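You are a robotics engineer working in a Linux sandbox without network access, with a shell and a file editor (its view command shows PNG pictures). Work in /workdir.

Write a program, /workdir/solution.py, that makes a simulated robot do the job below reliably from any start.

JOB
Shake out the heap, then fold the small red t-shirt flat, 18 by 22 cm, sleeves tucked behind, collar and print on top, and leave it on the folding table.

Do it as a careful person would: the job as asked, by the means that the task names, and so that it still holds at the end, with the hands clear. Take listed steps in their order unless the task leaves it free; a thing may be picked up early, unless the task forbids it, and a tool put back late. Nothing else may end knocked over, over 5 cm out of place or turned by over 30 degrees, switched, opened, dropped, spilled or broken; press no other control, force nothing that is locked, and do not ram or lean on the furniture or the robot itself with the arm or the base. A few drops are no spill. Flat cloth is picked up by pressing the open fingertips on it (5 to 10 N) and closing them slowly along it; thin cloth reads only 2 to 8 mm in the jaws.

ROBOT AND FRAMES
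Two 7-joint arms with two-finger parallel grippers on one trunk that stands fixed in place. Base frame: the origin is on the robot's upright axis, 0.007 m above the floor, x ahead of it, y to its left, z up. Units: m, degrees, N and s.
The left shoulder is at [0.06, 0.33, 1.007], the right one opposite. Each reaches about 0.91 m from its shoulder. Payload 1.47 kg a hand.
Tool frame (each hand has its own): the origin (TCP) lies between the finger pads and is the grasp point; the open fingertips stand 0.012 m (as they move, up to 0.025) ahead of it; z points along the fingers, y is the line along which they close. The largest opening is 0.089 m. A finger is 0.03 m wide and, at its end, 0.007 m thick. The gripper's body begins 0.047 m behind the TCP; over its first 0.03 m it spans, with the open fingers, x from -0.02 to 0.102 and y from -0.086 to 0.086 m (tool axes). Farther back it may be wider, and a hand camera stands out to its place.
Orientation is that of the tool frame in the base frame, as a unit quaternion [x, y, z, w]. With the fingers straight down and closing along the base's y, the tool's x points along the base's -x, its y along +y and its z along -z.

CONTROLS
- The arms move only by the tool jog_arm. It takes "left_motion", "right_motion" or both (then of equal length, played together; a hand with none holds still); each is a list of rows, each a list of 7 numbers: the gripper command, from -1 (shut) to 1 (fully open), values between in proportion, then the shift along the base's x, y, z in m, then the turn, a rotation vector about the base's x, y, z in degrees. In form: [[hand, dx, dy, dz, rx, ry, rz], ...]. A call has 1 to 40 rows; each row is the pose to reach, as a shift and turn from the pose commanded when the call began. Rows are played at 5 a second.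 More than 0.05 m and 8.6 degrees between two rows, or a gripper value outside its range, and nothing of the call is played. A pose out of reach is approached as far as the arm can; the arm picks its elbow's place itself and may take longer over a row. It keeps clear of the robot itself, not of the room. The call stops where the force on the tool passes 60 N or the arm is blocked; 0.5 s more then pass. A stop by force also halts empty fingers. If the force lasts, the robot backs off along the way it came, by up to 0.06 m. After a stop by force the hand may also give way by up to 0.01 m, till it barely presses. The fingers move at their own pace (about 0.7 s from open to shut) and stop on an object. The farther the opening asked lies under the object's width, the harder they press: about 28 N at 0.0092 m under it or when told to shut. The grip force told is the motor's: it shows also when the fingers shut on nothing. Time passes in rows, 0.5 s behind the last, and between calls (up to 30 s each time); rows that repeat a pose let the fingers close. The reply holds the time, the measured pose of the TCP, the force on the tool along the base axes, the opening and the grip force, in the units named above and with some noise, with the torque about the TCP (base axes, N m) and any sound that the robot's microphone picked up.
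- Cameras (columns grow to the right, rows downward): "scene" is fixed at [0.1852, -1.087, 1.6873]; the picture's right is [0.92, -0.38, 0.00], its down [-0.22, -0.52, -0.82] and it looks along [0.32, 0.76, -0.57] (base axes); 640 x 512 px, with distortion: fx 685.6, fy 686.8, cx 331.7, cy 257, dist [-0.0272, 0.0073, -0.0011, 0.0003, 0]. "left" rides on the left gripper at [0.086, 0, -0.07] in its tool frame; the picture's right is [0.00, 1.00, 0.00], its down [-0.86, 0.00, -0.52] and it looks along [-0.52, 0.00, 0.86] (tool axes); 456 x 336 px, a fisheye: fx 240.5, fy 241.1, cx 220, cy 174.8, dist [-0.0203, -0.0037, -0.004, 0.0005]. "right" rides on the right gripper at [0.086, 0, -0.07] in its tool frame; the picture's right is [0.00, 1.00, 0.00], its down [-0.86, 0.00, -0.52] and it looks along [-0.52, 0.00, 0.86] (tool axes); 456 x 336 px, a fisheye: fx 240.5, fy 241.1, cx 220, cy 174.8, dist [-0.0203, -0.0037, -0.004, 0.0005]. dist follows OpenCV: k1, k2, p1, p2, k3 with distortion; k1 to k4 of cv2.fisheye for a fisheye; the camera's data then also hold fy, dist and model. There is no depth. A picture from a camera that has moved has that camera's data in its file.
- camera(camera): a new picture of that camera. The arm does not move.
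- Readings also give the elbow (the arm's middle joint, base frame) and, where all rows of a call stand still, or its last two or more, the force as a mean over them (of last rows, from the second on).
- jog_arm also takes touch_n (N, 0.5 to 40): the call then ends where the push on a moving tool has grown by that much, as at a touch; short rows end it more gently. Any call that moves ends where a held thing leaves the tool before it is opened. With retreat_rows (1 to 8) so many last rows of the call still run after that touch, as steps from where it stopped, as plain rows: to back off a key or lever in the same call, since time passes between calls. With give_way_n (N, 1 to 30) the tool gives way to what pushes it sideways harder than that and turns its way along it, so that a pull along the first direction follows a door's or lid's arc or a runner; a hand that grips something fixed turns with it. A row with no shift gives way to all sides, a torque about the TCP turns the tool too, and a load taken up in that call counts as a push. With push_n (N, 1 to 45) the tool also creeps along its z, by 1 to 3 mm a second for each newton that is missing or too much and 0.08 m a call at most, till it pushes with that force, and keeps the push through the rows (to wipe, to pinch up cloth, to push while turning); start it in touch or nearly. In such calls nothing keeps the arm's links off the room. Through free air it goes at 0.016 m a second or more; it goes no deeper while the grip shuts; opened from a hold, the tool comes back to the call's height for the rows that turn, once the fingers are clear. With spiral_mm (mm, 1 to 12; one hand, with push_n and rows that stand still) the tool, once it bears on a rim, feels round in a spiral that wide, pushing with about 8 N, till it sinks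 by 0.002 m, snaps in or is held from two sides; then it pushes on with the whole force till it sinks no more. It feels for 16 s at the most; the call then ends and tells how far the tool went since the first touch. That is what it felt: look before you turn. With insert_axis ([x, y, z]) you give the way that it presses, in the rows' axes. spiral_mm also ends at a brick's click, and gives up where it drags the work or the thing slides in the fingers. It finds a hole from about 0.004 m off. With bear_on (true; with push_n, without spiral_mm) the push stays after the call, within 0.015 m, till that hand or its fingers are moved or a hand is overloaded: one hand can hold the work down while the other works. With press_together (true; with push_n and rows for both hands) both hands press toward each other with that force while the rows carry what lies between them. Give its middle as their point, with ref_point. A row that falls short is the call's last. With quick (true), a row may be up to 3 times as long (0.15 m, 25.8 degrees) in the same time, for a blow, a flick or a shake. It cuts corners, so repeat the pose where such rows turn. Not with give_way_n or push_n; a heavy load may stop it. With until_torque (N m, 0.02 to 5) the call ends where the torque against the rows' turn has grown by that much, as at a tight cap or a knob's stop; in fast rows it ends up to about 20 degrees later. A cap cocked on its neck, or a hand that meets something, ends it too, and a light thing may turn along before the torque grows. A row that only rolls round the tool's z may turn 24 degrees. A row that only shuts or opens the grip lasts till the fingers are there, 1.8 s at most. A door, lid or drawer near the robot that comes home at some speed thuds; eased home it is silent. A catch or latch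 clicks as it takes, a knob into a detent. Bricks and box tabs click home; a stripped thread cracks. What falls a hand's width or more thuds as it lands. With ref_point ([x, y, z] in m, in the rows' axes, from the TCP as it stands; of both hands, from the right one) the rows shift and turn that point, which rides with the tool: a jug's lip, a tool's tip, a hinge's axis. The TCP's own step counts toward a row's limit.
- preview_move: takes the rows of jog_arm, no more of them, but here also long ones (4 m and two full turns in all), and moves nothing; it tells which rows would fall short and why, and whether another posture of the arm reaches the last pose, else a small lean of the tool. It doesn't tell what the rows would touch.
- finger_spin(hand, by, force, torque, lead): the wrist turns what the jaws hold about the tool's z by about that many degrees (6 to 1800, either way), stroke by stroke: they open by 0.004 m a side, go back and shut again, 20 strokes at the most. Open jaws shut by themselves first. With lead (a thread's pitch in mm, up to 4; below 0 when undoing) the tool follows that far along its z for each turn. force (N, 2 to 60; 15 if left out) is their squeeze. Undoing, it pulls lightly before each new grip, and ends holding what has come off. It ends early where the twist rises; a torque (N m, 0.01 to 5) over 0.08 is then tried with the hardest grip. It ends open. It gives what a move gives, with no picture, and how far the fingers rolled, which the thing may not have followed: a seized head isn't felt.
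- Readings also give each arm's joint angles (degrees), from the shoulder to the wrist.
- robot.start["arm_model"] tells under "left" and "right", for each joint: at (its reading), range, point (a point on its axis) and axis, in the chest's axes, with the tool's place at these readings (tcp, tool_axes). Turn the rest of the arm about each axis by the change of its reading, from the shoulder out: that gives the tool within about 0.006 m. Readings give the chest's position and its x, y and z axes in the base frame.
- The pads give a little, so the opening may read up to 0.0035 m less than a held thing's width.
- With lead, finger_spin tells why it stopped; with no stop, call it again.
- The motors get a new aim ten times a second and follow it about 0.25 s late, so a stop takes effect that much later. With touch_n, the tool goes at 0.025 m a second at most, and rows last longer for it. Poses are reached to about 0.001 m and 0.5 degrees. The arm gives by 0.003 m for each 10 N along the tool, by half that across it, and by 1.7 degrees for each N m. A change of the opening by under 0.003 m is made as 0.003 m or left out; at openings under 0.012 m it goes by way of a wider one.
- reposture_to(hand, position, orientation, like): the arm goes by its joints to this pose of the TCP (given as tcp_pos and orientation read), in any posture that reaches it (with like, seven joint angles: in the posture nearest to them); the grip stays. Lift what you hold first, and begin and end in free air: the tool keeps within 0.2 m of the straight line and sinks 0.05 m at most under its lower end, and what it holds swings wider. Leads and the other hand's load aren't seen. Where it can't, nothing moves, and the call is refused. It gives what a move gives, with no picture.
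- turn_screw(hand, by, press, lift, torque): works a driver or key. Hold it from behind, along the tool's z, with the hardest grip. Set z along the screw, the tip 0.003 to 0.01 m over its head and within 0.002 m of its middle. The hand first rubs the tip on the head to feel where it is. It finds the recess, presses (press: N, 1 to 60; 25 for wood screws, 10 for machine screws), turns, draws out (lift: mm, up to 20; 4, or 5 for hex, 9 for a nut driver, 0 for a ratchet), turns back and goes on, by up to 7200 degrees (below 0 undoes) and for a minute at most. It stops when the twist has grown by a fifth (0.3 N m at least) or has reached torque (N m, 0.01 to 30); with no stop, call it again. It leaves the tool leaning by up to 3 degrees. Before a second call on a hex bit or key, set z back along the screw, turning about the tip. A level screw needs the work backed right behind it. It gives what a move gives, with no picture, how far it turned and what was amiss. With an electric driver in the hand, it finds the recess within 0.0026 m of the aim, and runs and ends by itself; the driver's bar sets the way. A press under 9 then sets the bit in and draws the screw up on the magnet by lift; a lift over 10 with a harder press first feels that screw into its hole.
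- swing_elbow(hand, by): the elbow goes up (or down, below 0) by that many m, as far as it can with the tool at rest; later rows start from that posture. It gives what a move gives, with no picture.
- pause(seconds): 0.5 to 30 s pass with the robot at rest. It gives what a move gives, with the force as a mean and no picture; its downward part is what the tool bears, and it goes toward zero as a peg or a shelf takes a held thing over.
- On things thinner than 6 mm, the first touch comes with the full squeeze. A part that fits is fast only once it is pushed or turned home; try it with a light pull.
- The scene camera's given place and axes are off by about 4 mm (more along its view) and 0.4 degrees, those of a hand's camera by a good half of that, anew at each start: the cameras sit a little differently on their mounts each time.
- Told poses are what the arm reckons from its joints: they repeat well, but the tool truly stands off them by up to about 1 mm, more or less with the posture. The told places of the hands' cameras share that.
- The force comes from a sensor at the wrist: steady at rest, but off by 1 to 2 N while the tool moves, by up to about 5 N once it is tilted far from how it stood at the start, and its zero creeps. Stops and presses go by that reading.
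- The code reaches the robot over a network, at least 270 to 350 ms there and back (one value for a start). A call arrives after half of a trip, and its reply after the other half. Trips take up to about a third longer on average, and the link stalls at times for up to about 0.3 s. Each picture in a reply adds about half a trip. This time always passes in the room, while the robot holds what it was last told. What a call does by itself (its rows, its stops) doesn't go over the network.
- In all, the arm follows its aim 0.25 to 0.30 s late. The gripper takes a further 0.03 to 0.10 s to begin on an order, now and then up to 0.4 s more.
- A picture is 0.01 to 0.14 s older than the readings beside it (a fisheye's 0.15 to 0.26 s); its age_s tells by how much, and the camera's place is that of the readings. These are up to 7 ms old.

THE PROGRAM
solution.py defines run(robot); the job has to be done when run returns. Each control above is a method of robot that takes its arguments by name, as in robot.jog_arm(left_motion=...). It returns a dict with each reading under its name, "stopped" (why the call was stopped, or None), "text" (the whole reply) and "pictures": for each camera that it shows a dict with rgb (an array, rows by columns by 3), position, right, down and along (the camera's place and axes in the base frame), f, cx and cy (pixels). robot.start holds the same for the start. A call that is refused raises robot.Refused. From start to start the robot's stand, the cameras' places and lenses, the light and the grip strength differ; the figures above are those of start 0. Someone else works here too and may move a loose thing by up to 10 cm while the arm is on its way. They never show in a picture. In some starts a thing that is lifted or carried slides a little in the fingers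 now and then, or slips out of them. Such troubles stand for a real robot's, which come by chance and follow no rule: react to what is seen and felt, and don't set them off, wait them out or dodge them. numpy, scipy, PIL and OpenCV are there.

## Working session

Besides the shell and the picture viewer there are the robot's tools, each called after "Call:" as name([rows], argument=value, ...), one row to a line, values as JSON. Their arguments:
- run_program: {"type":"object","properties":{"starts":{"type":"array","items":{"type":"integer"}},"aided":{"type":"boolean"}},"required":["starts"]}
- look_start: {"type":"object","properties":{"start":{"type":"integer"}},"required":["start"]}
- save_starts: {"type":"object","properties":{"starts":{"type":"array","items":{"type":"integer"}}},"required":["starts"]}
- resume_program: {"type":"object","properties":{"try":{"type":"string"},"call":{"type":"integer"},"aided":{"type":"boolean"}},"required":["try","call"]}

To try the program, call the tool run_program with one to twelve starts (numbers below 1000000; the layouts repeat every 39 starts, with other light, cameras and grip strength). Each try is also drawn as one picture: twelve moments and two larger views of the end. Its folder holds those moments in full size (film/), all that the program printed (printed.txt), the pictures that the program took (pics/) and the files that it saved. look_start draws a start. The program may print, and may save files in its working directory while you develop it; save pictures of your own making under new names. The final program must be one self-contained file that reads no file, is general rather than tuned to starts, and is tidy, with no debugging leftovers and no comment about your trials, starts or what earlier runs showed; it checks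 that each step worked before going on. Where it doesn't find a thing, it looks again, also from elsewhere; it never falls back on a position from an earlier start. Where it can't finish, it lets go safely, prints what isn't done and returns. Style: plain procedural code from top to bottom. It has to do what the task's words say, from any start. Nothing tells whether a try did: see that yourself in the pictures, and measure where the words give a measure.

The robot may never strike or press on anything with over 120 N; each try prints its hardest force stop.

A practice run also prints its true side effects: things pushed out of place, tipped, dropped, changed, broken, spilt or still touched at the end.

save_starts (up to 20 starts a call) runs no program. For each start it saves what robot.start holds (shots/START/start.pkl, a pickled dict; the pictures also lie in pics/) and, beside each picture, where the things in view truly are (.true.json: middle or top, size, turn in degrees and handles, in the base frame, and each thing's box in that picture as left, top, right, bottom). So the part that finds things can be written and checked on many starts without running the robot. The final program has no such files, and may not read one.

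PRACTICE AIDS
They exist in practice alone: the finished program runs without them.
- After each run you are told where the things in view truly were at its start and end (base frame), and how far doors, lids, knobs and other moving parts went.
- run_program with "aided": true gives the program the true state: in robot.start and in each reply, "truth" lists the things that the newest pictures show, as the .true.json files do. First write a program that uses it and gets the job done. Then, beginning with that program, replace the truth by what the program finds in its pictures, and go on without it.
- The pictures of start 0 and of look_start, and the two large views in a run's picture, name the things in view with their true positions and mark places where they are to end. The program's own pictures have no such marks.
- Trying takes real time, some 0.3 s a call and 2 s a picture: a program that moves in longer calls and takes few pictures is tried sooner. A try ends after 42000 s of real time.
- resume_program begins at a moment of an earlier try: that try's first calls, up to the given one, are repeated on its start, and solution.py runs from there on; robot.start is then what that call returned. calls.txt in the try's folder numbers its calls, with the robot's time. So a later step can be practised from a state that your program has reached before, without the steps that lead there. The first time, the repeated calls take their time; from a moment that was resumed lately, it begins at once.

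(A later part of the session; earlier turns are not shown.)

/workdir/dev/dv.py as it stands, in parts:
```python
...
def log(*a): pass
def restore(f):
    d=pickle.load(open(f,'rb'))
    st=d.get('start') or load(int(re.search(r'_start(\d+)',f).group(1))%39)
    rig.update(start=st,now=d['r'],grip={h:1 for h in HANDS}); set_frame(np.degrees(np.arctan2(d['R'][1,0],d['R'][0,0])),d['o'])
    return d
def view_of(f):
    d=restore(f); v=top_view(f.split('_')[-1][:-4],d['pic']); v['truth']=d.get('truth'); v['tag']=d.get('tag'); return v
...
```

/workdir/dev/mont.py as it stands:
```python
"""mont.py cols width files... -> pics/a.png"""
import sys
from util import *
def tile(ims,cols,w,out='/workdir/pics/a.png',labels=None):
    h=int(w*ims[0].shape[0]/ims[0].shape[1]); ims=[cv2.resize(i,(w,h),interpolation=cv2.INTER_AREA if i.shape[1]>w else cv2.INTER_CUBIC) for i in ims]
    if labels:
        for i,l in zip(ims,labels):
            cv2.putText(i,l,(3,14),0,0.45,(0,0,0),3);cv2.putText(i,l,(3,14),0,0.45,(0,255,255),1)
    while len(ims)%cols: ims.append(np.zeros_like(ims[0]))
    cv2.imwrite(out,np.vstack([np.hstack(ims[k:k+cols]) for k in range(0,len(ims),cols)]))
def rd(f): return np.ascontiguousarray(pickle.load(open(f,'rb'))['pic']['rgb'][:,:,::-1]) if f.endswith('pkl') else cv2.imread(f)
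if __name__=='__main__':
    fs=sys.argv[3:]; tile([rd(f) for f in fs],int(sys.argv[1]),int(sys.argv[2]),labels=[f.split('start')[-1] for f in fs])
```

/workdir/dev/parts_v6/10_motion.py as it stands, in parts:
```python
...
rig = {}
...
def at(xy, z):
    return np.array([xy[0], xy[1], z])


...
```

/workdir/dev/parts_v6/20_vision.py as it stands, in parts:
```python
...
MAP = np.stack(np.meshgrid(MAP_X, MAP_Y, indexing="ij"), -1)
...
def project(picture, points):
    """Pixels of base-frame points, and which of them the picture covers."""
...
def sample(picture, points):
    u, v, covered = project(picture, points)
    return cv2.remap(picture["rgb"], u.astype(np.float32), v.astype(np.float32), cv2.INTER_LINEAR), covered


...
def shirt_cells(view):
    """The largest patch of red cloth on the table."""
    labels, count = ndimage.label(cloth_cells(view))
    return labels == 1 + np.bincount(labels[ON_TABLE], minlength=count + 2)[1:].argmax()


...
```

Call:
run_program(starts=[51,30,25,28,23,24,27,31,68,59,41,32], aided=true)

```text
start 51: the program ran to its end; ended at 904 s after 374 calls; force stops 0; side effects: none; picture: runs/024_start51/film.png
truly, at the start (base frame, m): folding table top [0.629, -0.137, 0.859], turned -90.0 degrees; small red t-shirt middle [0.568, -0.12, 0.889], its own corners (two of the hem, then the upper outer ends) [[0.598, -0.099, 0.86], [0.567, -0.135, 0.885], [0.515, -0.015, 0.875], [0.554, -0.184, 0.86]], the middle of its top edge [0.48, -0.088, 0.879], 18% lying open; towel warmer door middle [0.715, 0.282, 1.058], turned to 0.0 degrees (shut 0.0, open 110.0); guest towel middle [0.191, 0.481, 1.111], its own corners [[0.037, 0.469, 0.938], [0.345, 0.472, 0.941], [0.344, 0.494, 0.971], [0.044, 0.489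, 0.972]], 5% lying open; towel warmer switch middle [0.716, 0.133, 0.893], turned to -7.0 degrees (shut -7.0, open 7.0)
truly, at the end (base frame, m): folding table top [0.629, -0.137, 0.859], turned -90.0 degrees; small red t-shirt middle [0.564, -0.189, 0.87], its own corners (two of the hem, then the upper outer ends) [[0.505, -0.324, 0.866], [0.496, -0.056, 0.877], [0.532, -0.09, 0.86], [0.694, -0.308, 0.862]], the middle of its top edge [0.708, -0.168, 0.865], 44% lying open; guest towel middle [0.191, 0.481, 1.111], its own corners [[0.037, 0.469, 0.938], [0.345, 0.472, 0.941], [0.344, 0.494, 0.971], [0.044, 0.489, 0.972]], 5% lying open; towel warmer door middle [0.715, 0.282, 1.058], turned to 0.0 degrees (shut 0.0, open 110.0); towel warmer switch middle [0.716, 0.133, 0.893], turned to -7.0 degrees (shut -7.0, open 7.0)
truly, parts that move: towel warmer door turns from 0 (shut) to 110 (open) degrees: 0 at the start, 0 to 0 on the way, 0 at the end; towel warmer switch turns from -7 (shut) to 7 (open) degrees: -7 at the start, -7 to -7 on the way, -7 at the end; tumble dryer water tank slides from 0 (shut) to 200 (open) mm: 0 at the start, 0 to 0 on the way, 0 at the end; tumble dryer program dial turns from 0 (shut) to 315 (open) degrees: 0 at the start, 0 to 0 on the way, 0 at the end

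start 30: the program ran to its end; ended at 858 s after 351 calls; force stops 0; side effects: none; picture: runs/024_start30/film.png
truly, at the start (base frame, m): folding table top [0.632, -0.161, 0.855], turned -92.0 degrees; small red t-shirt middle [0.534, -0.144, 0.88], its own corners (two of the hem, then the upper outer ends) [[0.496, -0.264, 0.856], [0.516, -0.196, 0.856], [0.558, -0.228, 0.856], [0.473, -0.057, 0.856]], the middle of its top edge [0.598, -0.132, 0.868], 23% lying open; towel warmer door middle [0.736, 0.254, 1.054], turned to 0.0 degrees (shut 0.0, open 110.0); towel warmer switch middle [0.73, 0.105, 0.889], turned to -7.0 degrees (shut -7.0, open 7.0); guest towel middle [0.221, 0.475, 1.106], its own corners [[0.066, 0.47, 0.934], [0.374, 0.459, 0.936], [0.374, 0.482, 0.966], [0.074, 0.49, 0.968]], 5% lying open
truly, at the end (base frame, m): folding table top [0.632, -0.161, 0.855], turned -92.0 degrees; small red t-shirt middle [0.532, -0.09, 0.878], its own corners (two of the hem, then the upper outer ends) [[0.654, -0.155, 0.862], [0.568, -0.034, 0.861], [0.514, -0.083, 0.868], [0.539, -0.148, 0.856]], the middle of its top edge [0.569, -0.001, 0.856], 24% lying open; guest towel middle [0.221, 0.475, 1.106], its own corners [[0.066, 0.47, 0.934], [0.374, 0.459, 0.936], [0.374, 0.482, 0.966], [0.074, 0.49, 0.968]], 5% lying open; towel warmer door middle [0.736, 0.254, 1.054], turned to 0.0 degrees (shut 0.0, open 110.0); towel warmer switch middle [0.73, 0.105, 0.889], turned to -7.0 degrees (shut -7.0, open 7.0)
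truly, parts that move: towel warmer door turns from 0 (shut) to 110 (open) degrees: 0 at the start, 0 to 0 on the way, 0 at the end; towel warmer switch turns from -7 (shut) to 7 (open) degrees: -7 at the start, -7 to -7 on the way, -7 at the end; tumble dryer water tank slides from 0 (shut) to 200 (open) mm: 0 at the start, 0 to 0 on the way, 0 at the end

start 25: the program ran to its end; ended at 904 s after 384 calls; force stops 0; side effects: none; picture: runs/024_start25/film.png
truly, at the start (base frame, m): folding table top [0.638, -0.104, 0.86], turned -89.0 degrees; small red t-shirt middle [0.515, -0.069, 0.888], its own corners (two of the hem, then the upper outer ends) [[0.562, -0.09, 0.871], [0.557, -0.063, 0.865], [0.498, 0.028, 0.861], [0.582, -0.076, 0.861]], the middle of its top edge [0.49, -0.077, 0.867], 19% lying open; towel warmer door middle [0.719, 0.316, 1.059], turned to 0.0 degrees (shut 0.0, open 110.0); towel warmer switch middle [0.721, 0.167, 0.894], turned to -7.0 degrees (shut -7.0, open 7.0)
truly, at the end (base frame, m): folding table top [0.638, -0.104, 0.86], turned -89.0 degrees; small red t-shirt middle [0.548, -0.132, 0.874], its own corners (two of the hem, then the upper outer ends) [[0.622, -0.272, 0.862], [0.508, -0.386, 0.867], [0.645, -0.186, 0.861], [0.537, 0.017, 0.866]], the middle of its top edge [0.543, 0.015, 0.878], 41% lying open; guest towel middle [0.193, 0.509, 1.112], its own corners [[0.039, 0.495, 0.939], [0.346, 0.501, 0.942], [0.346, 0.524, 0.972], [0.046, 0.515, 0.973]], 5% lying open; towel warmer door middle [0.719, 0.316, 1.059], turned to 0.0 degrees (shut 0.0, open 110.0)
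truly, parts that move: towel warmer door turns from 0 (shut) to 110 (open) degrees: 0 at the start, 0 to 0 on the way, 0 at the end; towel warmer switch turns from -7 (shut) to 7 (open) degrees: -7 at the start, -7 to -7 on the way, -7 at the end; tumble dryer water tank slides from 0 (shut) to 200 (open) mm: 0 at the start, 0 to 0 on the way, 0 at the end; tumble dryer program dial turns from 0 (shut) to 315 (open) degrees: 0 at the start, 0 to 0 on the way, 0 at the end

start 28: the program ran to its end; ended at 451 s after 198 calls; force stops 0; side effects: race tee on the floor; picture: runs/024_start28/film.png
truly, at the start (base frame, m): folding table top [0.619, -0.169, 0.847], turned -95.0 degrees; small red t-shirt middle [0.566, -0.111, 0.882], its own corners (two of the hem, then the upper outer ends) [[0.521, -0.121, 0.848], [0.545, -0.123, 0.848], [0.637, -0.144, 0.848], [0.475, -0.042, 0.848]], the middle of its top edge [0.596, -0.071, 0.853], 20% lying open; towel warmer door middle [0.746, 0.24, 1.046], turned to 0.0 degrees (shut 0.0, open 110.0); towel warmer switch middle [0.732, 0.091, 0.881], turned to -7.0 degrees (shut -7.0, open 7.0); guest towel middle [0.244, 0.49, 1.099], its own corners [[0.089, 0.493, 0.926], [0.396, 0.465, 0.929], [0.397, 0.488, 0.959], [0.099, 0.512, 0.96]], 5% lying open
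truly, at the end (base frame, m): folding table top [0.619, -0.169, 0.847], turned -95.0 degrees; small red t-shirt middle [0.543, -0.516, 0.025], its own corners (two of the hem, then the upper outer ends) [[0.578, -0.538, 0.057], [0.609, -0.543, 0.076], [0.386, -0.538, 0.004], [0.48, -0.514, 0.006]], the middle of its top edge [0.456, -0.54, -0.001], 18% lying open; guest towel middle [0.244, 0.49, 1.099], its own corners [[0.089, 0.493, 0.926], [0.396, 0.465, 0.929], [0.397, 0.488, 0.959], [0.099, 0.512, 0.96]], 5% lying open; towel warmer door middle [0.746, 0.24, 1.046], turned to 0.0 degrees (shut 0.0, open 110.0); tumble dryer water tank middle [0.469, -0.668, 0.766], slid to 0.0 (shut 0.0, open 0.2)
truly, parts that move: towel warmer door turns from 0 (shut) to 110 (open) degrees: 0 at the start, 0 to 0 on the way, 0 at the end; towel warmer switch turns from -7 (shut) to 7 (open) degrees: -7 at the start, -7 to -7 on the way, -7 at the end; tumble dryer water tank slides from 0 (shut) to 200 (open) mm: 0 at the start, 0 to 0 on the way, 0 at the end; tumble dryer program dial turns from 0 (shut) to 315 (open) degrees: 0 at the start, 0 to 0 on the way, 0 at the end

start 23: the program ran to its end; ended at 365 s after 162 calls; force stops 0; side effects: race tee on the floor; picture: runs/024_start23/film.png
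truly, at the start (base frame, m): folding table top [0.514, 0.394, 0.855], turned -43.0 degrees; small red t-shirt middle [0.416, 0.386, 0.88], its own corners (two of the hem, then the upper outer ends) [[0.353, 0.361, 0.857], [0.378, 0.401, 0.869], [0.453, 0.393, 0.857], [0.315, 0.408, 0.857]], the middle of its top edge [0.422, 0.48, 0.875], 23% lying open; towel warmer door middle [0.265, 0.742, 1.054], turned to 0.0 degrees (shut 0.0, open 110.0); towel warmer switch middle [0.375, 0.641, 0.89], turned to -7.0 degrees (shut -7.0, open 7.0); towel warmer plug middle [0.71, 0.755, 1.055], turned -43.0 degrees
truly, at the end (base frame, m): folding table top [0.514, 0.394, 0.855], turned -43.0 degrees; small red t-shirt middle [0.776, 0.16, 0.033], its own corners (two of the hem, then the upper outer ends) [[0.897, 0.259, 0.023], [0.803, 0.269, 0.007], [0.848, 0.17, 0.015], [0.742, 0.157, 0.017]], the middle of its top edge [0.802, 0.131, 0.056], 18% lying open; towel warmer switch middle [0.375, 0.641, 0.89], turned to -7.0 degrees (shut -7.0, open 7.0); towel warmer door middle [0.265, 0.742, 1.054], turned to 0.0 degrees (shut 0.0, open 110.0)
truly, parts that move: towel warmer door turns from 0 (shut) to 110 (open) degrees: 0 at the start, 0 to 0 on the way, 0 at the end; towel warmer switch turns from -7 (shut) to 7 (open) degrees: -7 at the start, -7 to -7 on the way, -7 at the end; tumble dryer water tank slides from 0 (shut) to 200 (open) mm: 0 at the start, 0 to 0 on the way, 0 at the end; tumble dryer program dial turns from 0 (shut) to 315 (open) degrees: 0 at the start, 0 to 0 on the way, 0 at the end

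start 24: the program ran to its end; ended at 414 s after 183 calls; force stops 0; side effects: race tee on the floor; picture: runs/024_start24/film.png
truly, at the start (base frame, m): folding table top [0.483, 0.404, 0.846], turned -40.0 degrees; small red t-shirt middle [0.452, 0.32, 0.88], its own corners (two of the hem, then the upper outer ends) [[0.429, 0.247, 0.848], [0.462, 0.29, 0.848], [0.547, 0.305, 0.847], [0.401, 0.279, 0.847]], the middle of its top edge [0.472, 0.378, 0.853], 18% lying open; towel warmer door middle [0.218, 0.74, 1.045], turned to 0.0 degrees (shut 0.0, open 110.0); towel warmer switch middle [0.332, 0.645, 0.88], turned to -7.0 degrees (shut -7.0, open 7.0)
truly, at the end (base frame, m): folding table top [0.483, 0.404, 0.846], turned -40.0 degrees; small red t-shirt middle [0.735, 0.151, 0.022], its own corners (two of the hem, then the upper outer ends) [[0.66, 0.207, -0.002], [0.698, 0.202, 0.0], [0.719, 0.077, -0.003], [0.768, 0.169, 0.043]], the middle of its top edge [0.792, 0.226, -0.002], 20% lying open; towel warmer door middle [0.218, 0.74, 1.045], turned to 0.0 degrees (shut 0.0, open 110.0); towel warmer plug middle [0.662, 0.773, 1.046], turned -40.0 degrees; towel warmer cord middle [0.624, 0.767, 0.908]
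truly, parts that move: towel warmer door turns from 0 (shut) to 110 (open) degrees: 0 at the start, 0 to 0 on the way, 0 at the end; towel warmer switch turns from -7 (shut) to 7 (open) degrees: -7 at the start, -7 to -7 on the way, -7 at the end; tumble dryer water tank slides from 0 (shut) to 200 (open) mm: 0 at the start, 0 to 0 on the way, 0 at the end; tumble dryer program dial turns from 0 (shut) to 315 (open) degrees: 0 at the start, 0 to 0 on the way, 0 at the end

start 27: the program ran to its end; ended at 1029 s after 441 calls; force stops 0; side effects: race tee on the floor; picture: runs/024_start27/film.png
truly, at the start (base frame, m): folding table top [0.522, 0.403, 0.844], turned -42.0 degrees; small red t-shirt middle [0.461, 0.391, 0.871], its own corners (two of the hem, then the upper outer ends) [[0.39, 0.31, 0.845], [0.453, 0.394, 0.845], [0.552, 0.426, 0.845], [0.353, 0.393, 0.845]], the middle of its top edge [0.514, 0.478, 0.848], 22% lying open; towel warmer door middle [0.266, 0.746, 1.043], turned to 0.0 degrees (shut 0.0, open 110.0); towel warmer switch middle [0.378, 0.647, 0.878], turned to -7.0 degrees (shut -7.0, open 7.0)
truly, at the end (base frame, m): folding table top [0.522, 0.403, 0.844], turned -42.0 degrees; small red t-shirt middle [0.764, 0.144, 0.022], its own corners (two of the hem, then the upper outer ends) [[0.682, 0.078, -0.005], [0.73, 0.072, 0.014], [0.766, 0.216, -0.005], [0.782, 0.197, 0.031]], the middle of its top edge [0.858, 0.235, -0.005], 19% lying open; towel warmer door middle [0.266, 0.746, 1.043], turned to 0.0 degrees (shut 0.0, open 110.0)
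truly, parts that move: towel warmer door turns from 0 (shut) to 110 (open) degrees: 0 at the start, 0 to 0 on the way, 0 at the end; towel warmer switch turns from -7 (shut) to 7 (open) degrees: -7 at the start, -7 to -7 on the way, -7 at the end; tumble dryer water tank slides from 0 (shut) to 200 (open) mm: 0 at the start, 0 to 0 on the way, 0 at the end; tumble dryer program dial turns from 0 (shut) to 315 (open) degrees: 0 at the start, 0 to 0 on the way, 0 at the end

start 31: the program ran to its end; ended at 759 s after 330 calls; force stops 0; side effects: race tee on the floor; picture: runs/024_start31/film.png
truly, at the start (base frame, m): folding table top [0.53, 0.377, 0.861], turned -43.0 degrees; small red t-shirt middle [0.442, 0.349, 0.893], its own corners (two of the hem, then the upper outer ends) [[0.468, 0.384, 0.863], [0.454, 0.366, 0.863], [0.368, 0.314, 0.862], [0.519, 0.374, 0.862]], the middle of its top edge [0.453, 0.302, 0.87], 19% lying open; towel warmer door middle [0.284, 0.727, 1.06], turned to 0.0 degrees (shut 0.0, open 110.0); towel warmer switch middle [0.393, 0.626, 0.895], turned to -7.0 degrees (shut -7.0, open 7.0); towel warmer plug middle [0.729, 0.736, 1.061], turned -43.0 degrees; towel warmer cord middle [0.691, 0.732, 0.923]
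truly, at the end (base frame, m): folding table top [0.53, 0.377, 0.861], turned -43.0 degrees; small red t-shirt middle [0.808, 0.163, 0.04], its own corners (two of the hem, then the upper outer ends) [[0.883, 0.296, 0.013], [0.882, 0.272, 0.013], [0.804, 0.172, 0.044], [0.794, 0.167, 0.048]], the middle of its top edge [0.859, 0.186, 0.05], 18% lying open; towel warmer switch middle [0.393, 0.626, 0.895], turned to -7.0 degrees (shut -7.0, open 7.0); towel warmer door middle [0.284, 0.727, 1.06], turned to 0.0 degrees (shut 0.0, open 110.0)
truly, parts that move: towel warmer door turns from 0 (shut) to 110 (open) degrees: 0 at the start, 0 to 0 on the way, 0 at the end; towel warmer switch turns from -7 (shut) to 7 (open) degrees: -7 at the start, -7 to -7 on the way, -7 at the end; tumble dryer water tank slides from 0 (shut) to 200 (open) mm: 0 at the start, 0 to 0 on the way, 0 at the end; tumble dryer program dial turns from 0 (shut) to 315 (open) degrees: 0 at the start, 0 to 0 on the way, 0 at the end

start 68: the program ran to its end; ended at 9 s after 12 calls; force stops 0; side effects: none; picture: runs/024_start68/film.png
truly, at the start (base frame, m): folding table top [0.393, -0.515, 0.843], turned -133.0 degrees; small red t-shirt middle [0.364, -0.421, 0.867], its own corners (two of the hem, then the upper outer ends) [[0.424, -0.404, 0.845], [0.405, -0.429, 0.872], [0.356, -0.467, 0.852], [0.466, -0.358, 0.844]], the middle of its top edge [0.407, -0.481, 0.862], 23% lying open; guest towel middle [0.498, 0.235, 1.095], its own corners [[0.377, 0.334, 0.922], [0.603, 0.122, 0.925], [0.618, 0.14, 0.955], [0.397, 0.344, 0.957]], 5% lying open; towel warmer switch middle [0.641, -0.378, 0.877], turned to -7.0 degrees (shut -7.0, open 7.0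); towel warmer door middle [0.743, -0.269, 1.042], turned to 0.0 degrees (shut 0.0, open 110.0)
truly, at the end (base frame, m): folding table top [0.393, -0.515, 0.843], turned -133.0 degrees; small red t-shirt middle [0.364, -0.421, 0.867], its own corners (two of the hem, then the upper outer ends) [[0.424, -0.404, 0.845], [0.405, -0.429, 0.872], [0.356, -0.467, 0.852], [0.466, -0.358, 0.844]], the middle of its top edge [0.407, -0.481, 0.862], 23% lying open; guest towel middle [0.498, 0.235, 1.095], its own corners [[0.377, 0.334, 0.922], [0.603, 0.122, 0.925], [0.618, 0.14, 0.955], [0.397, 0.344, 0.957]], 5% lying open
truly, parts that move: towel warmer switch turns from -7 (shut) to 7 (open) degrees: -7 at the start, -7 to -7 on the way, -7 at the end; towel warmer door turns from 0 (shut) to 110 (open) degrees: 0 at the start, 0 to 0 on the way, 0 at the end

start 59: the program ran to its end; ended at 828 s after 362 calls; force stops 0; side effects: none; picture: runs/024_start59/film.png
truly, at the start (base frame, m): small red t-shirt middle [0.349, -0.425, 0.89], its own corners (two of the hem, then the upper outer ends) [[0.298, -0.368, 0.859], [0.331, -0.432, 0.859], [0.373, -0.465, 0.859], [0.368, -0.334, 0.859]], the middle of its top edge [0.4, -0.41, 0.861], 20% lying open; guest towel middle [0.493, 0.247, 1.109], its own corners [[0.374, 0.345, 0.937], [0.598, 0.134, 0.939], [0.613, 0.15, 0.969], [0.393, 0.355, 0.971]], 5% lying open; towel warmer switch middle [0.633, -0.367, 0.892], turned to -7.0 degrees (shut -7.0, open 7.0); towel warmer door middle [0.736, -0.259, 1.056], turned to 0.0 degrees (shut 0.0, open 110.0)
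truly, at the end (base frame, m): folding table top [0.384, -0.503, 0.857], turned -133.0 degrees; small red t-shirt middle [0.505, -0.305, 0.867], its own corners (two of the hem, then the upper outer ends) [[0.399, -0.375, 0.863], [0.319, -0.47, 0.859], [0.599, -0.477, 0.859], [0.616, -0.172, 0.869]], the middle of its top edge [0.53, -0.243, 0.859], 51% lying open; guest towel middle [0.493, 0.247, 1.109], its own corners [[0.374, 0.345, 0.937], [0.598, 0.134, 0.939], [0.613, 0.15, 0.969], [0.393, 0.355, 0.971]], 5% lying open
truly, parts that move: towel warmer switch turns from -7 (shut) to 7 (open) degrees: -7 at the start, -7 to -7 on the way, -7 at the end; towel warmer door turns from 0 (shut) to 110 (open) degrees: 0 at the start, 0 to 0 on the way, 0 at the end; tumble dryer water tank slides from 0 (shut) to 200 (open) mm: 0 at the start, 0 to 0 on the way, 0 at the end

start 41: the program ran to its end; ended at 785 s after 336 calls; force stops 0; side effects: race tee is still touched; picture: runs/024_start41/film.png
truly, at the start (base frame, m): folding table top [0.567, -0.435, 0.85], turned -139.0 degrees; small red t-shirt middle [0.489, -0.373, 0.882], its own corners (two of the hem, then the upper outer ends) [[0.538, -0.385, 0.852], [0.493, -0.366, 0.852], [0.442, -0.283, 0.851], [0.525, -0.449, 0.851]], the middle of its top edge [0.415, -0.367, 0.852], 20% lying open
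truly, at the end (base frame, m): folding table top [0.567, -0.435, 0.85], turned -139.0 degrees; small red t-shirt middle [0.495, -0.469, 0.862], its own corners (two of the hem, then the upper outer ends) [[0.557, -0.306, 0.874], [0.359, -0.473, 0.856], [0.438, -0.666, 0.852], [0.659, -0.452, 0.851]], the middle of its top edge [0.556, -0.515, 0.852], 52% lying open; towel warmer switch middle [0.828, -0.323, 0.884], turned to -7.0 degrees (shut -7.0, open 7.0); tumble dryer water tank middle [0.115, -0.694, 0.769], slid to 0.0 (shut 0.0, open 0.2); hand towel middle [0.316, -0.938, 0.852], its own corners [[0.318, -1.182, 0.856], [0.546, -0.986, 0.844], [0.31, -0.71, 0.833], [0.099, -0.906, 0.866]], 100% lying open; towel warmer door middle [0.94, -0.225, 1.049], turned to 0.0 degrees (shut 0.0, open 110.0)
truly, parts that move: tumble dryer water tank slides from 0 (shut) to 200 (open) mm: 0 at the start, 0 to 0 on the way, 0 at the end; towel warmer door turns from 0 (shut) to 110 (open) degrees: 0 at the start, 0 to 0 on the way, 0 at the end; towel warmer switch turns from -7 (shut) to 7 (open) degrees: -7 at the start, -7 to -7 on the way, -7 at the end; tumble dryer program dial turns from 0 (shut) to 315 (open) degrees: 0 at the start, 0 to 0 on the way, 0 at the end

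start 32: the program ran to its end; ended at 917 s after 406 calls; force stops 0; side effects: race tee on the floor; picture: runs/024_start32/film.png
truly, at the start (base frame, m): folding table top [0.522, 0.395, 0.856], turned -43.0 degrees; small red t-shirt middle [0.475, 0.345, 0.892], its own corners (two of the hem, then the upper outer ends) [[0.434, 0.327, 0.858], [0.457, 0.336, 0.858], [0.533, 0.385, 0.858], [0.402, 0.289, 0.858]], the middle of its top edge [0.452, 0.399, 0.866], 18% lying open; towel warmer door middle [0.277, 0.746, 1.055], turned to 0.0 degrees (shut 0.0, open 110.0); towel warmer switch middle [0.386, 0.644, 0.89], turned to -7.0 degrees (shut -7.0, open 7.0)
truly, at the end (base frame, m): folding table top [0.522, 0.395, 0.856], turned -43.0 degrees; small red t-shirt middle [0.774, 0.155, 0.027], its own corners (two of the hem, then the upper outer ends) [[0.928, 0.352, 0.015], [0.863, 0.192, 0.008], [0.743, 0.058, 0.007], [0.759, 0.085, 0.051]], the middle of its top edge [0.7, 0.035, 0.044], 28% lying open; towel warmer door middle [0.277, 0.746, 1.055], turned to 0.0 degrees (shut 0.0, open 110.0)
truly, parts that move: towel warmer door turns from 0 (shut) to 110 (open) degrees: 0 at the start, 0 to 0 on the way, 0 at the end; towel warmer switch turns from -7 (shut) to 7 (open) degrees: -7 at the start, -7 to -7 on the way, -7 at the end; tumble dryer water tank slides from 0 (shut) to 200 (open) mm: 0 at the start, 0 to 0 on the way, 0 at the end; tumble dryer program dial turns from 0 (shut) to 315 (open) degrees: 0 at the start, 0 to 0 on the way, 0 at the end
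```

```bash
cd /workdir/dev; python3 brief.py ../runs/024_start* | sed 's/!<could not find the shirt on the table[^>]*>/GONE/g; s/(\(left\|right\|arms\)[^>]*>/>/g' | cut -c1-1000; cat ../runs/024_start68/log.txt
```

```text
23 362s |.23 |.23 1s |.39 ?? |.49 |.51 Hl?r |.84 HlHr* |.9 Fl |.69 Fl |.56 Fl |.49 . . . SW |.46 S.010 |.28 rect 0.204 0.222 0.898 34.520 Not the fold is uneven or off size, 20 by 22 cm !<the fold is uneven or off size, 20 by 22 cm > |.18 GONE |.18 GONE |.18 GONE |.18 GONE |.18 GONE |.18 GONE |.18 GONE |.18 GONE |.18 GONE Not done: the shirt is not folded as asked (could not find t
24 411s |.18 |.18 1s |.36 ?? |.67 HlCl* |.77 HrHl |.84 HlHrs |.86 Fl |.69 Fl |.58 Fl |.49 . . SW |.48 S.010 |.29 rect 0.230 0.211 0.816 43.720 Not the fold is uneven or off size, 23 by 21 cm !<the fold is uneven or off size, 23 by 21 cm > |.2 GONE |.2 GONE |.2 GONE |.2 GONE |.2 GONE |.2 GONE |.2 GONE |.2 GONE |.2 GONE Not done: the shirt is not folded as asked (could not find t
25 903s |.19 |.19 1s |.36 ?? |.63 |.63 HlHr |.92 HlHrs !<nw reach the shirt > |.36 ?? |.59 HrTr* |.86 HrHl* |.66 ?l?rs !<found the shirt moved > |.41 ?? !<lost hold of the cloth > |.43 ?? |.53 NlHl* |.71 ?lHrs STOPPED stopped in row 5 > |.34 ?? |.63 HrTr* |.89 HrHl* |.82 HlTl |.92 HlHr* |.87 HlHr |.9 Fr |.75 Fr |.54 Fr |.51 Fr |.49 . . SW |.51 S.010 |.26 rect 0.192 0.215 0.870 45.800 done None !<again > |.27 1s |.41 ?? |.4 |.41 CAP
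27 1026s |.22 |.22 1s |.31 1s |.3 ?? |.51 |.54 1s |.41 ??s short landing 0.012 |.64 HlCl* |.75 HlHr |.84 HlHr |.89 Fl |.73 Fl |.53 Fl |.46 . . . SW |.49 S.010 !<lost hold of the cloth > |.49 S.010 !<lost hold of the cloth > |.49 S.010 !<lost hold of the cloth > |.5 S.010 !<lost hold of the cloth > |.49 1s |.34 ?? short landing 0.005 |.4 |.41 1s |.42 ?? short landing 0.010 |.47 TlHl* |.74 ?rHl* |.69 HlHrs |.83 Fl |.62 Fl |.57 Fl |.54 Fl |.54 . . SW |.51 S.010 STOPPED stopped in row 4 > |.53 S.010 |.28 rect 0.210 0.229 0.846 39.160 Not the fold is uneven or off size, 21 by 23 cm !<the fold is uneven or off size, 21 by 23 cm > |.19 GONE |.19 GONE |.19 GONE |.19 GONE |.19 GONE |.19 GONE |.19 GONE |.19 GONE |.19 GONE Not done: the shirt is not folded as asked (could not find t
28 447s |.2 |.2 1s |.3 1s |.41 ?? short landing 0.011 |.51 HrTr* |.56 |.57 1s |.37 ?? |.86 TlHl* |.88 |.88 |.89 |.89 Fr |.7 Fr |.56 Fr |.48 . S.010 |.23 rect 0.179 0.222 0.787 20.360 Not the print is not on top !<the print is not on top > |.18 GONE |.18 GONE |.18 GONE |.18 GONE |.18 GONE |.18 GONE |.18 GONE |.18 GONE |.18 GONE Not done: the shirt is not folded as asked (could not find t
30 857s |.23 |.23 1s |.32 1s |.36 ?? short landing 0.007 |.53 HrTr* |.8 HrHl* |.59 Hl?rs |.72 HlCls |.66 Hl?r* |.72 ?l?r |.76 -?lTls |.68 HlNl* STOPPED stopped in row 4 > |.32 1s |.39 ?? |.56 NlTr* |.69 SrHr* |.57 |.57 ClHl |.81 ?lHr |.94 Fr |.76 Fr |.57 Fr |.53 . . SW |.5 . S.010 |.25 rect 0.200 0.219 0.811 41.240 done None no rake > |.26 1s |.24 CAP
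31 756s |.19 |.19 1s |.37 1s |.37 ?? |.46 |.48 1s |.29 1s |.38 ?? short landing 0.011 |.37 |.39 1s |.36 ?? |.5 TlSr* |.66 HlCl* |.59 ?lCl* |.55 |.56 HrCr |.77 |.8 HrHl |.94 HlHrs |.9 Fl |.68 Fl |.53 Fl |.5 Fl |.47 . . SW |.47 S.010 |.24 rect 0.189 0.214 0.872 33.600 done None !<again > |.18 GONE |.18 GONE |.18 GONE |.18 GONE |.18 GONE |.18 GONE |.18 GONE |.18 GONE |.18 GONE Not done: the shirt is not folded as asked (could not find t
32 913s |.18 |.18 1s |.32 ?? |.68 HrCr* |.68 HrHl |.93 HlHrs |.95 Fl |.7 Fl |.52 Fl |.52 Fl |.51 . . SW |.49 S.010 !<lost hold of the cloth > |.5 S.010 !<lost hold of the cloth > |.5 S.010 !<lost hold of the cloth > |.5 S.010 !<lost hold of the cloth > |.51 SlHl |.76 HrHl* |.75 ?lHrs !<nw come down on the shirt > |.4 ?? |.68 TlHl* |.51 |.55 1s |.36 ?? |.77 HrTr* |.9 HlHr |.87 Fl |.71 Fl |.54 Fl |.46 . . SW |.46 S.010 |.25 rect 0.186 0.225 0.831 32.920 done None !<again > |.28 GONE |.28 GONE |.28 GONE |.28 GONE |.28 GONE |.28 GONE |.28 GONE |.28 GONE |.28 GONE Not done: the shirt is not folded as asked (could not find t
41 782s |.2 |.2 1s |.39 ?? short landing 0.007 |.32 |.34 1s |.38 ?? STOPPED stopped in row 4 > |.35 ?? |.45 ??* |.54 ?rHr* |.51 |.52 -CrHr |.49 ?rHr* |.47 |.48 1s |.32 ?? |.57 CrHr* |.54 |.56 ?rHl |.68 ?l?rs |.7 --?lTr |.38 |.4 1s |.42 ?? |.57 CrHr* !<lost hold of the cloth > |.3 1s |.38 ?? |.51 HrTr* |.58 ?r?l* |.52 CAP
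51 902s |.18 |.18 1s |.31 1s |.41 ?? |.65 TrCl* |.64 |.66 HlHr |.9 -HrHl |.83 -HrHl |.86 -HlSl |.86 HlHr* |.86 Fr |.72 Fr |.53 Fr |.51 . . SW |.5 . S.010 |.27 rect 0.221 0.200 0.831 41.880 Not the fold is uneven or off size, 22 by 20 cm !<the fold is uneven or off size, 22 by 20 cm > |.28 1s |.36 ?? |.51 SrHr* |.66 HlHrs !<found the shirt moved > |.38 -?? |.55 HlTl* |.66 HlHr* |.74 ?lHr |.86 ?lHr |.83 ---?lNl |.58 Hr?l* |.44 CAP
59 825s |.2 |.2 1s |.42 ??s |.52 SrTl* |.72 |.74 ---SrHrs |.68 ?rHl |.68 -----?l?l !<lost hold of the cloth > |.2 1s |.45 ?? |.67 TrTl* short landing 0.009 |.66 ClHl* |.78 -SrTl* |.7 TrHr* |.57 ?rHl |.69 ---HrSrs !<lost hold of the cloth > |.33 ??s |.74 TrHr* |.8 -ArCl |.66 ?rHr* |.72 -----?rAl |.6 |.65 -TrCl |.73 ?rHr* short landing 0.009 |.51 CAP
68  Not done: the shirt is not folded as asked (could not find t
Not done: the shirt is not folded as asked (could not find the shirt and the table).
```

```bash
cd /workdir/runs; for s in 23 24 27 28 31 32; do echo "--- $s"; grep -m1 -B12 "could not find the shirt" 024_start$s/log.txt | grep -vE "shift|stretch|reposture|^    ->" | cut -c1-170; done
```

```text
--- 23
Not the fold is uneven or off size, 20 by 22 cm
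  close s031 283s 0.058
  close s032 286s 0.058
   rake 0.028 0 0
  close s033 295s 0.06
   rake 0.018 0 0
  close s034 304s -0.749
   pat -0.080 0.000 [0.148, 0.134, 0.2]
   pat 0.070 -0.000 [0.014, 0.283, -0.1]
  close s035 321s -0.749
   HINDERED the fold is uneven or off size, 20 by 22 cm (right reach [-0.248, -0.31, 0.296])
== s036 324s 0.18 -0.749
   HINDERED could not find the shirt on the table (right reach [-0.248, -0.31, 0.296])
--- 24
  close s035 332s 0.056
   rake 0.028 0 0
  close s036 341s 0.057
   rake 0.018 0 0
  close s037 350s -0.752
   pat -0.080 0.000 [-0.756, 0.28, -0.5]
   pat 0.070 0.000 [-0.717, -0.079, -0.5]
  close s038 365s -0.752
   HINDERED the fold is uneven or off size, 23 by 21 cm (arms [-0.071, 0.047, 0.179])
== s039 367s 0.2 -0.752
   HINDERED could not find the shirt on the table (arms [-0.071, 0.047, 0.179])
--- 27
Not the fold is uneven or off size, 21 by 23 cm
  close s117 953s 0.047
  close s118 955s 0.047
   rake 0.028 0 0
  close s119 964s 0.053
   rake 0.018 0 0
  close s120 973s -0.756
   pat -0.080 -0.000 [-1.479, 0.148, 2.4]
   pat 0.070 -0.000 [0.297, 1.613, 2.1]
  close s121 991s -0.756
   HINDERED the fold is uneven or off size, 21 by 23 cm (right reach [-0.322, -0.316, 0.201])
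== s122 993s 0.19 -0.756
   HINDERED could not find the shirt on the table (right reach [-0.322, -0.316, 0.201])
--- 28
  close s044 362s 0.063
   rake 0.028 0 180
  close s045 371s 0.053
   rake 0.018 0 180
  close s046 381s -0.77
   pat -0.080 -0.000 [0.976, 0.294, -0.2]
   pat 0.070 0.000 [1.147, 0.612, 0.1]
  close s047 397s -0.77
   HINDERED the print is not on top (left room [-0.258, 0.304, 0.229])
== s048 400s 0.18 -0.77
   HINDERED could not find the shirt on the table (left room [-0.258, 0.304, 0.229])
--- 31
done None
  close s068 674s 0.059
  close s069 677s 0.059
   rake 0.028 0 0
  close s070 687s 0.048
   rake 0.018 0 0
  close s071 696s -0.763
   pat -0.080 -0.000 [-0.84, 0.578, 2.0]
   pat 0.070 -0.000 [-0.279, 0.287, 0.8]
  close s072 712s -0.763
   HINDERED again (arms [-0.125, -0.203, 0.159])
== s073 715s 0.18 -0.763
   HINDERED could not find the shirt on the table (arms [-0.125, -0.203, 0.159])
--- 32
  close s093 834s 0.057
   rake 0.028 0 0
  close s094 842s 0.052
   rake 0.018 0 0
  close s095 850s -0.788
   pat -0.080 0.000 [1.203, 0.056, 0.6]
   pat 0.070 0.000 [0.993, 0.271, 1.3]
  close s096 865s -0.788
   HINDERED again (right reach [-0.305, -0.327, 0.201])
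== s097 867s 0.28 -0.788
   HINDERED could not find the shirt on the table (right reach [-0.305, -0.327, 0.201])
```

```bash
cd /workdir/dev; cat > pk2.py <<'E'
"""strip, scene before release, packet, close, after rake"""
from dv import *
ims=[];lab=[]
def flat(f,h,c=None,z=0.004):
    v=view_of(f); c=MAP[shirt_cells(v)].mean(0) if c is None else c
    g=np.linspace(h,-h,400); P=np.stack(np.meshgrid(c[0]+g,c[1]+g,indexing='ij'),-1)
    rgb,_=sample(v['picture'],np.dstack([P,np.full(P.shape[:2],z)])@rig['axes'].T+rig['origin']); return np.ascontiguousarray(rgb[...,::-1]),c
def scene(f,c,r=75):
    d=restore(f); u,v,_=project(d['pic'],rig['axes']@at(c,0.04)+rig['origin']); return cv2.resize(cv2.getRectSubPix(np.ascontiguousarray(d['pic']['rgb'][...,::-1]),(2*r,2*r),(float(u),float(v))),(400,400),interpolation=cv2.INTER_CUBIC)
def bright(i): return (255*(i/255)**0.75).astype(np.uint8)
if __name__=='__main__':
  for d in sys.argv[3:]:
    seq=[]
    for l in open(d+'/log.txt'):
        if l.startswith('=='): seq.append(l.split())
        if l.strip().startswith('rect'):
            F=lambda n:(glob.glob(f'{d}/s{n:03d}_*')+[None])[0]; n=int(seq[-1][1][1:])
            a,_=flat(F(int(seq[-2][1][1:])),0.25); b,c=flat(F(n),0.15)
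            row=[a,scene(F(n-1),c),flat(F(n+3),0.15,c,0.02)[0],scene(F(n+1),c)]
            ims+=map(bright,row); lab+=[d.split('start')[-1]+seq[-2][1],'held',' '.join(l.split()[1:3]+seq[-1][4:]),'']
  tile(ims,int(sys.argv[1]),int(sys.argv[2]),labels=lab)
E
python3 pk2.py 8 240 ../runs/024_start*
```

```text
(no output)
```

View /workdir/pics/a.png

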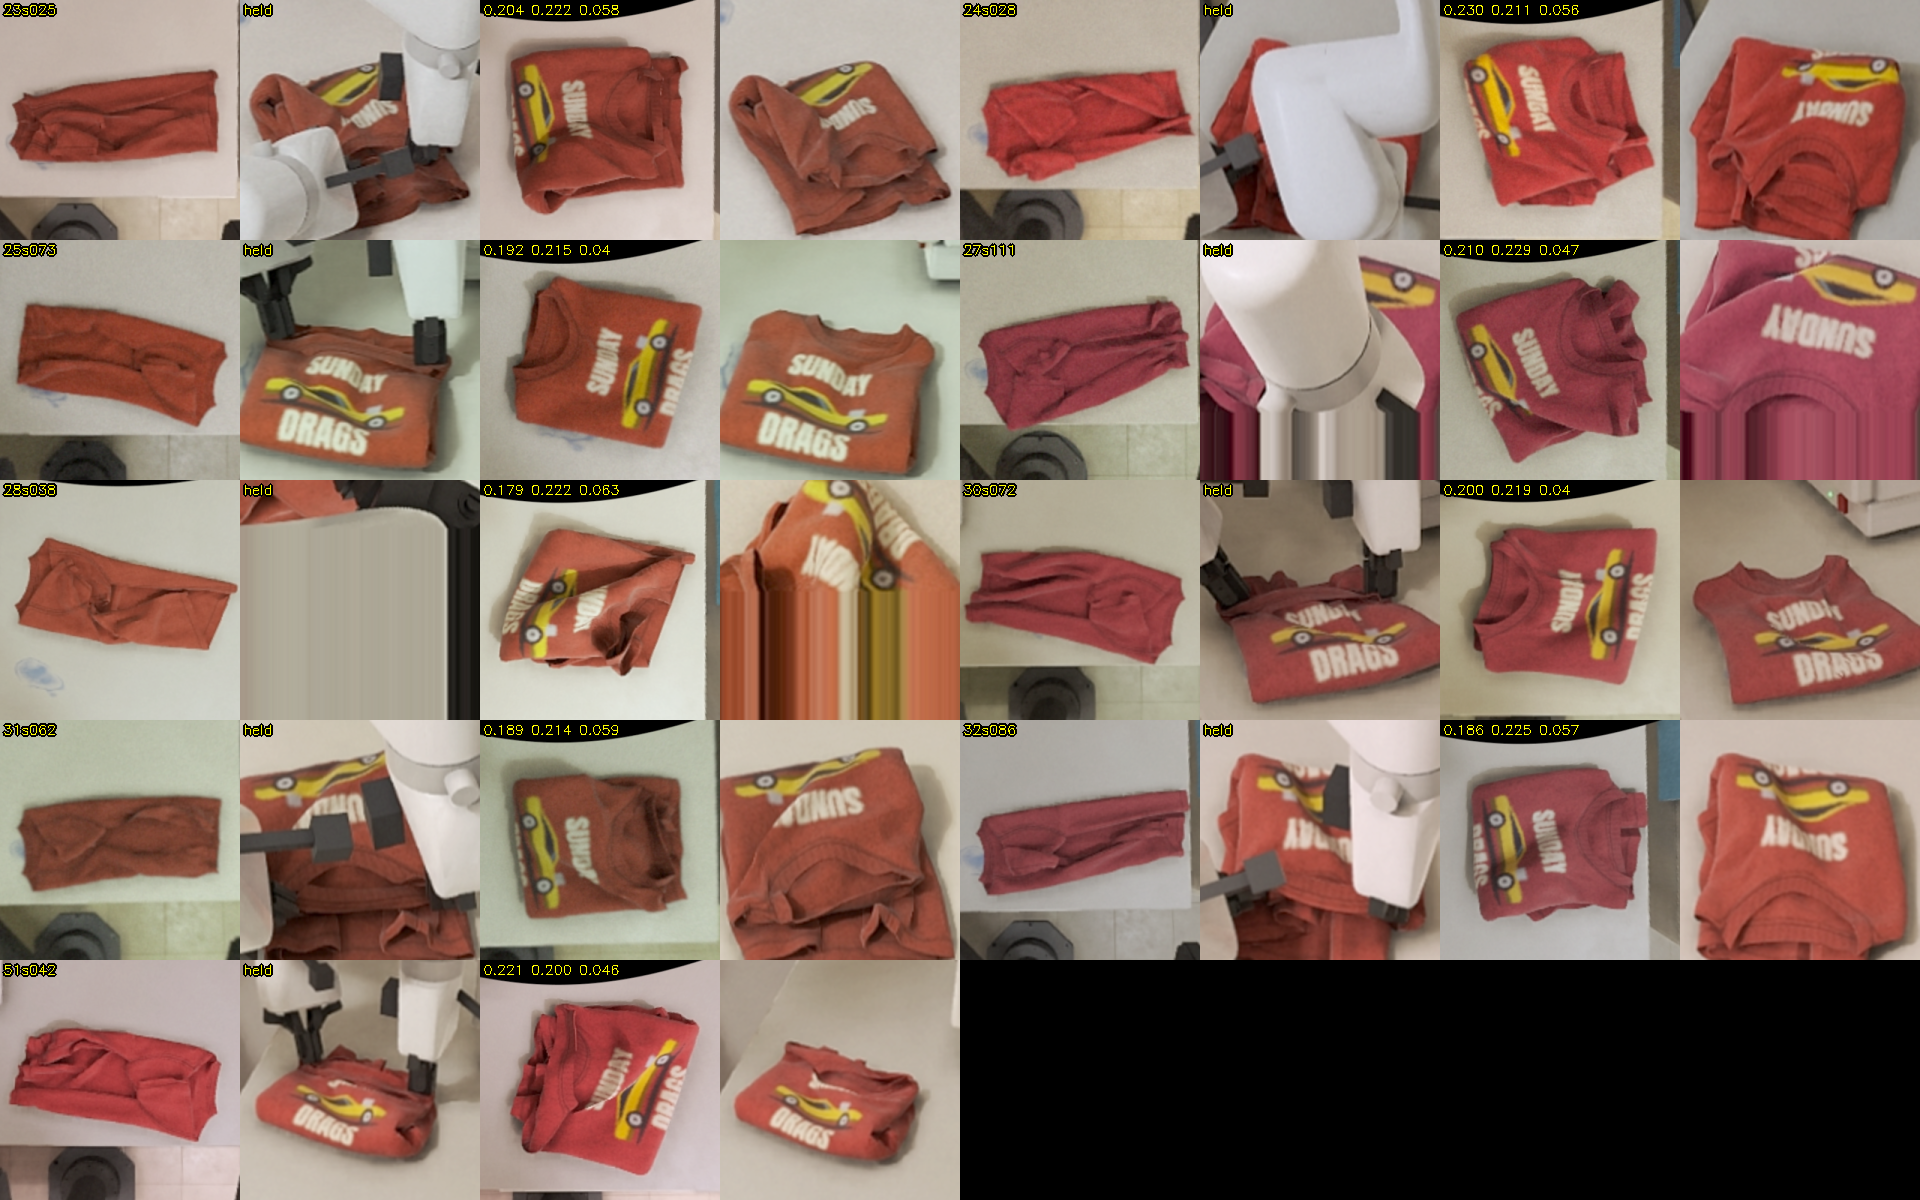

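```bash
cd /workdir/runs; grep -hE -B4 "STOPPED" 024_start*/log.txt | grep -E "STOPPED|pinch|stretch" | cut -c1-200; echo; for s in 27 32; do grep -E -B5 "lost hold" 024_start$s/log.txt | grep -E "pinch|carry" | cut -c1-170 | head -8; done; ls 024_start68/pics; cd ../dev; python3 mont.py 3 480 ../runs/024_start68/pics/00[0-3]*.png
```

```text
409s/3403 pinch r[0.097, -0.149, 0.026]w3.5
431s/3593 pinch l[-0.111, -0.106, 0.031]w8.4 r[-0.068, -0.384, 0.103]w3.5
  STOPPED stopped in row 5 (left hand): the held thing left the tool; the commanded pose is now the measured one
909s/6965 pinch l[0.0, 0.087, 0.028]w6.8 r[-0.175, 0.048, 0.03]w2.4
  STOPPED stopped in row 4 (left hand): the held thing left the tool; the commanded pose is now the measured one
437s/3722 pinch l[-0.113, 0.096, 0.038]w4.5 r[0.012, -0.203, 0.026]w7.6
  STOPPED stopped in row 4 (right hand): the held thing left the tool; the commanded pose is now the measured one
133s/996 pinch l[-0.06, 0.192, 0.032]w8.4 r[-0.055, -0.24, 0.028]w4.2
  STOPPED stopped in row 4 (left hand): the held thing left the tool; the commanded pose is now the measured one

   carry {left:([0.006, 0.099] [0.039, -0.334] 0.010) right:([-0.122, 0.099] [0.039, -0.334] 0.010)} (45 25) True
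410s/3160 pinch l[0.008, 0.097, 0.028]w0.0 r[-0.123, 0.1, 0.031]w2.7
   carry {left:([0.003, 0.111] [0.038, -0.338] 0.010) right:([-0.125, 0.096] [0.038, -0.338] 0.010)} (45 25) True
432s/3297 pinch l[0.005, 0.109, 0.028]w0.0 r[-0.126, 0.096, 0.031]w6.8
   carry {left:([0.005, 0.115] [0.032, -0.344] 0.010) right:([-0.125, 0.097] [0.032, -0.344] 0.010)} (45 25) True
458s/3445 pinch l[0.006, 0.113, 0.028]w0.0 r[-0.123, 0.098, 0.03]w3.2
   carry {left:([0.006, 0.124] [0.036, -0.343] 0.010) right:([-0.12, 0.105] [0.036, -0.343] 0.010)} (45 25) True
488s/3647 pinch l[0.006, 0.122, 0.028]w0.0 r[-0.123, 0.103, 0.03]w5.6
   carry {left:([-0.009, 0.09] [0.048, -0.332] 0.010) right:([-0.159, 0.066] [0.048, -0.332] 0.010)} (45 25) True
317s/2273 pinch l[-0.01, 0.09, 0.028]w0.0 r[-0.151, 0.063, 0.033]w5.4
   carry {left:([-0.01, 0.101] [0.048, -0.332] 0.010) right:([-0.158, 0.074] [0.048, -0.332] 0.010)} (45 25) True
342s/2434 pinch l[-0.008, 0.099, 0.028]w0.0 r[-0.151, 0.069, 0.033]w6.1
   carry {left:([-0.011, 0.11] [0.046, -0.329] 0.010) right:([-0.16, 0.08] [0.046, -0.329] 0.010)} (45 25) True
365s/2582 pinch l[-0.01, 0.108, 0.028]w0.0 r[-0.152, 0.075, 0.032]w7.1
   carry {left:([-0.01, 0.117] [0.048, -0.327] 0.010) right:([-0.157, 0.088] [0.048, -0.327] 0.010)} (45 25) True
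390s/2756 pinch l[-0.011, 0.117, 0.028]w0.0 r[-0.151, 0.084, 0.032]w6.8
000_left.json
000_left.png
000_right.json
000_right.png
000_scene.json
000_scene.png
002_scene.json
002_scene.png
003_right.json
003_right.png
004_left.json
004_left.png
006_scene.json
006_scene.png
007_right.json
007_right.png
008_left.json
008_left.png
010_scene.json
010_scene.png
011_right.json
011_right.png
012_left.json
012_left.png
```

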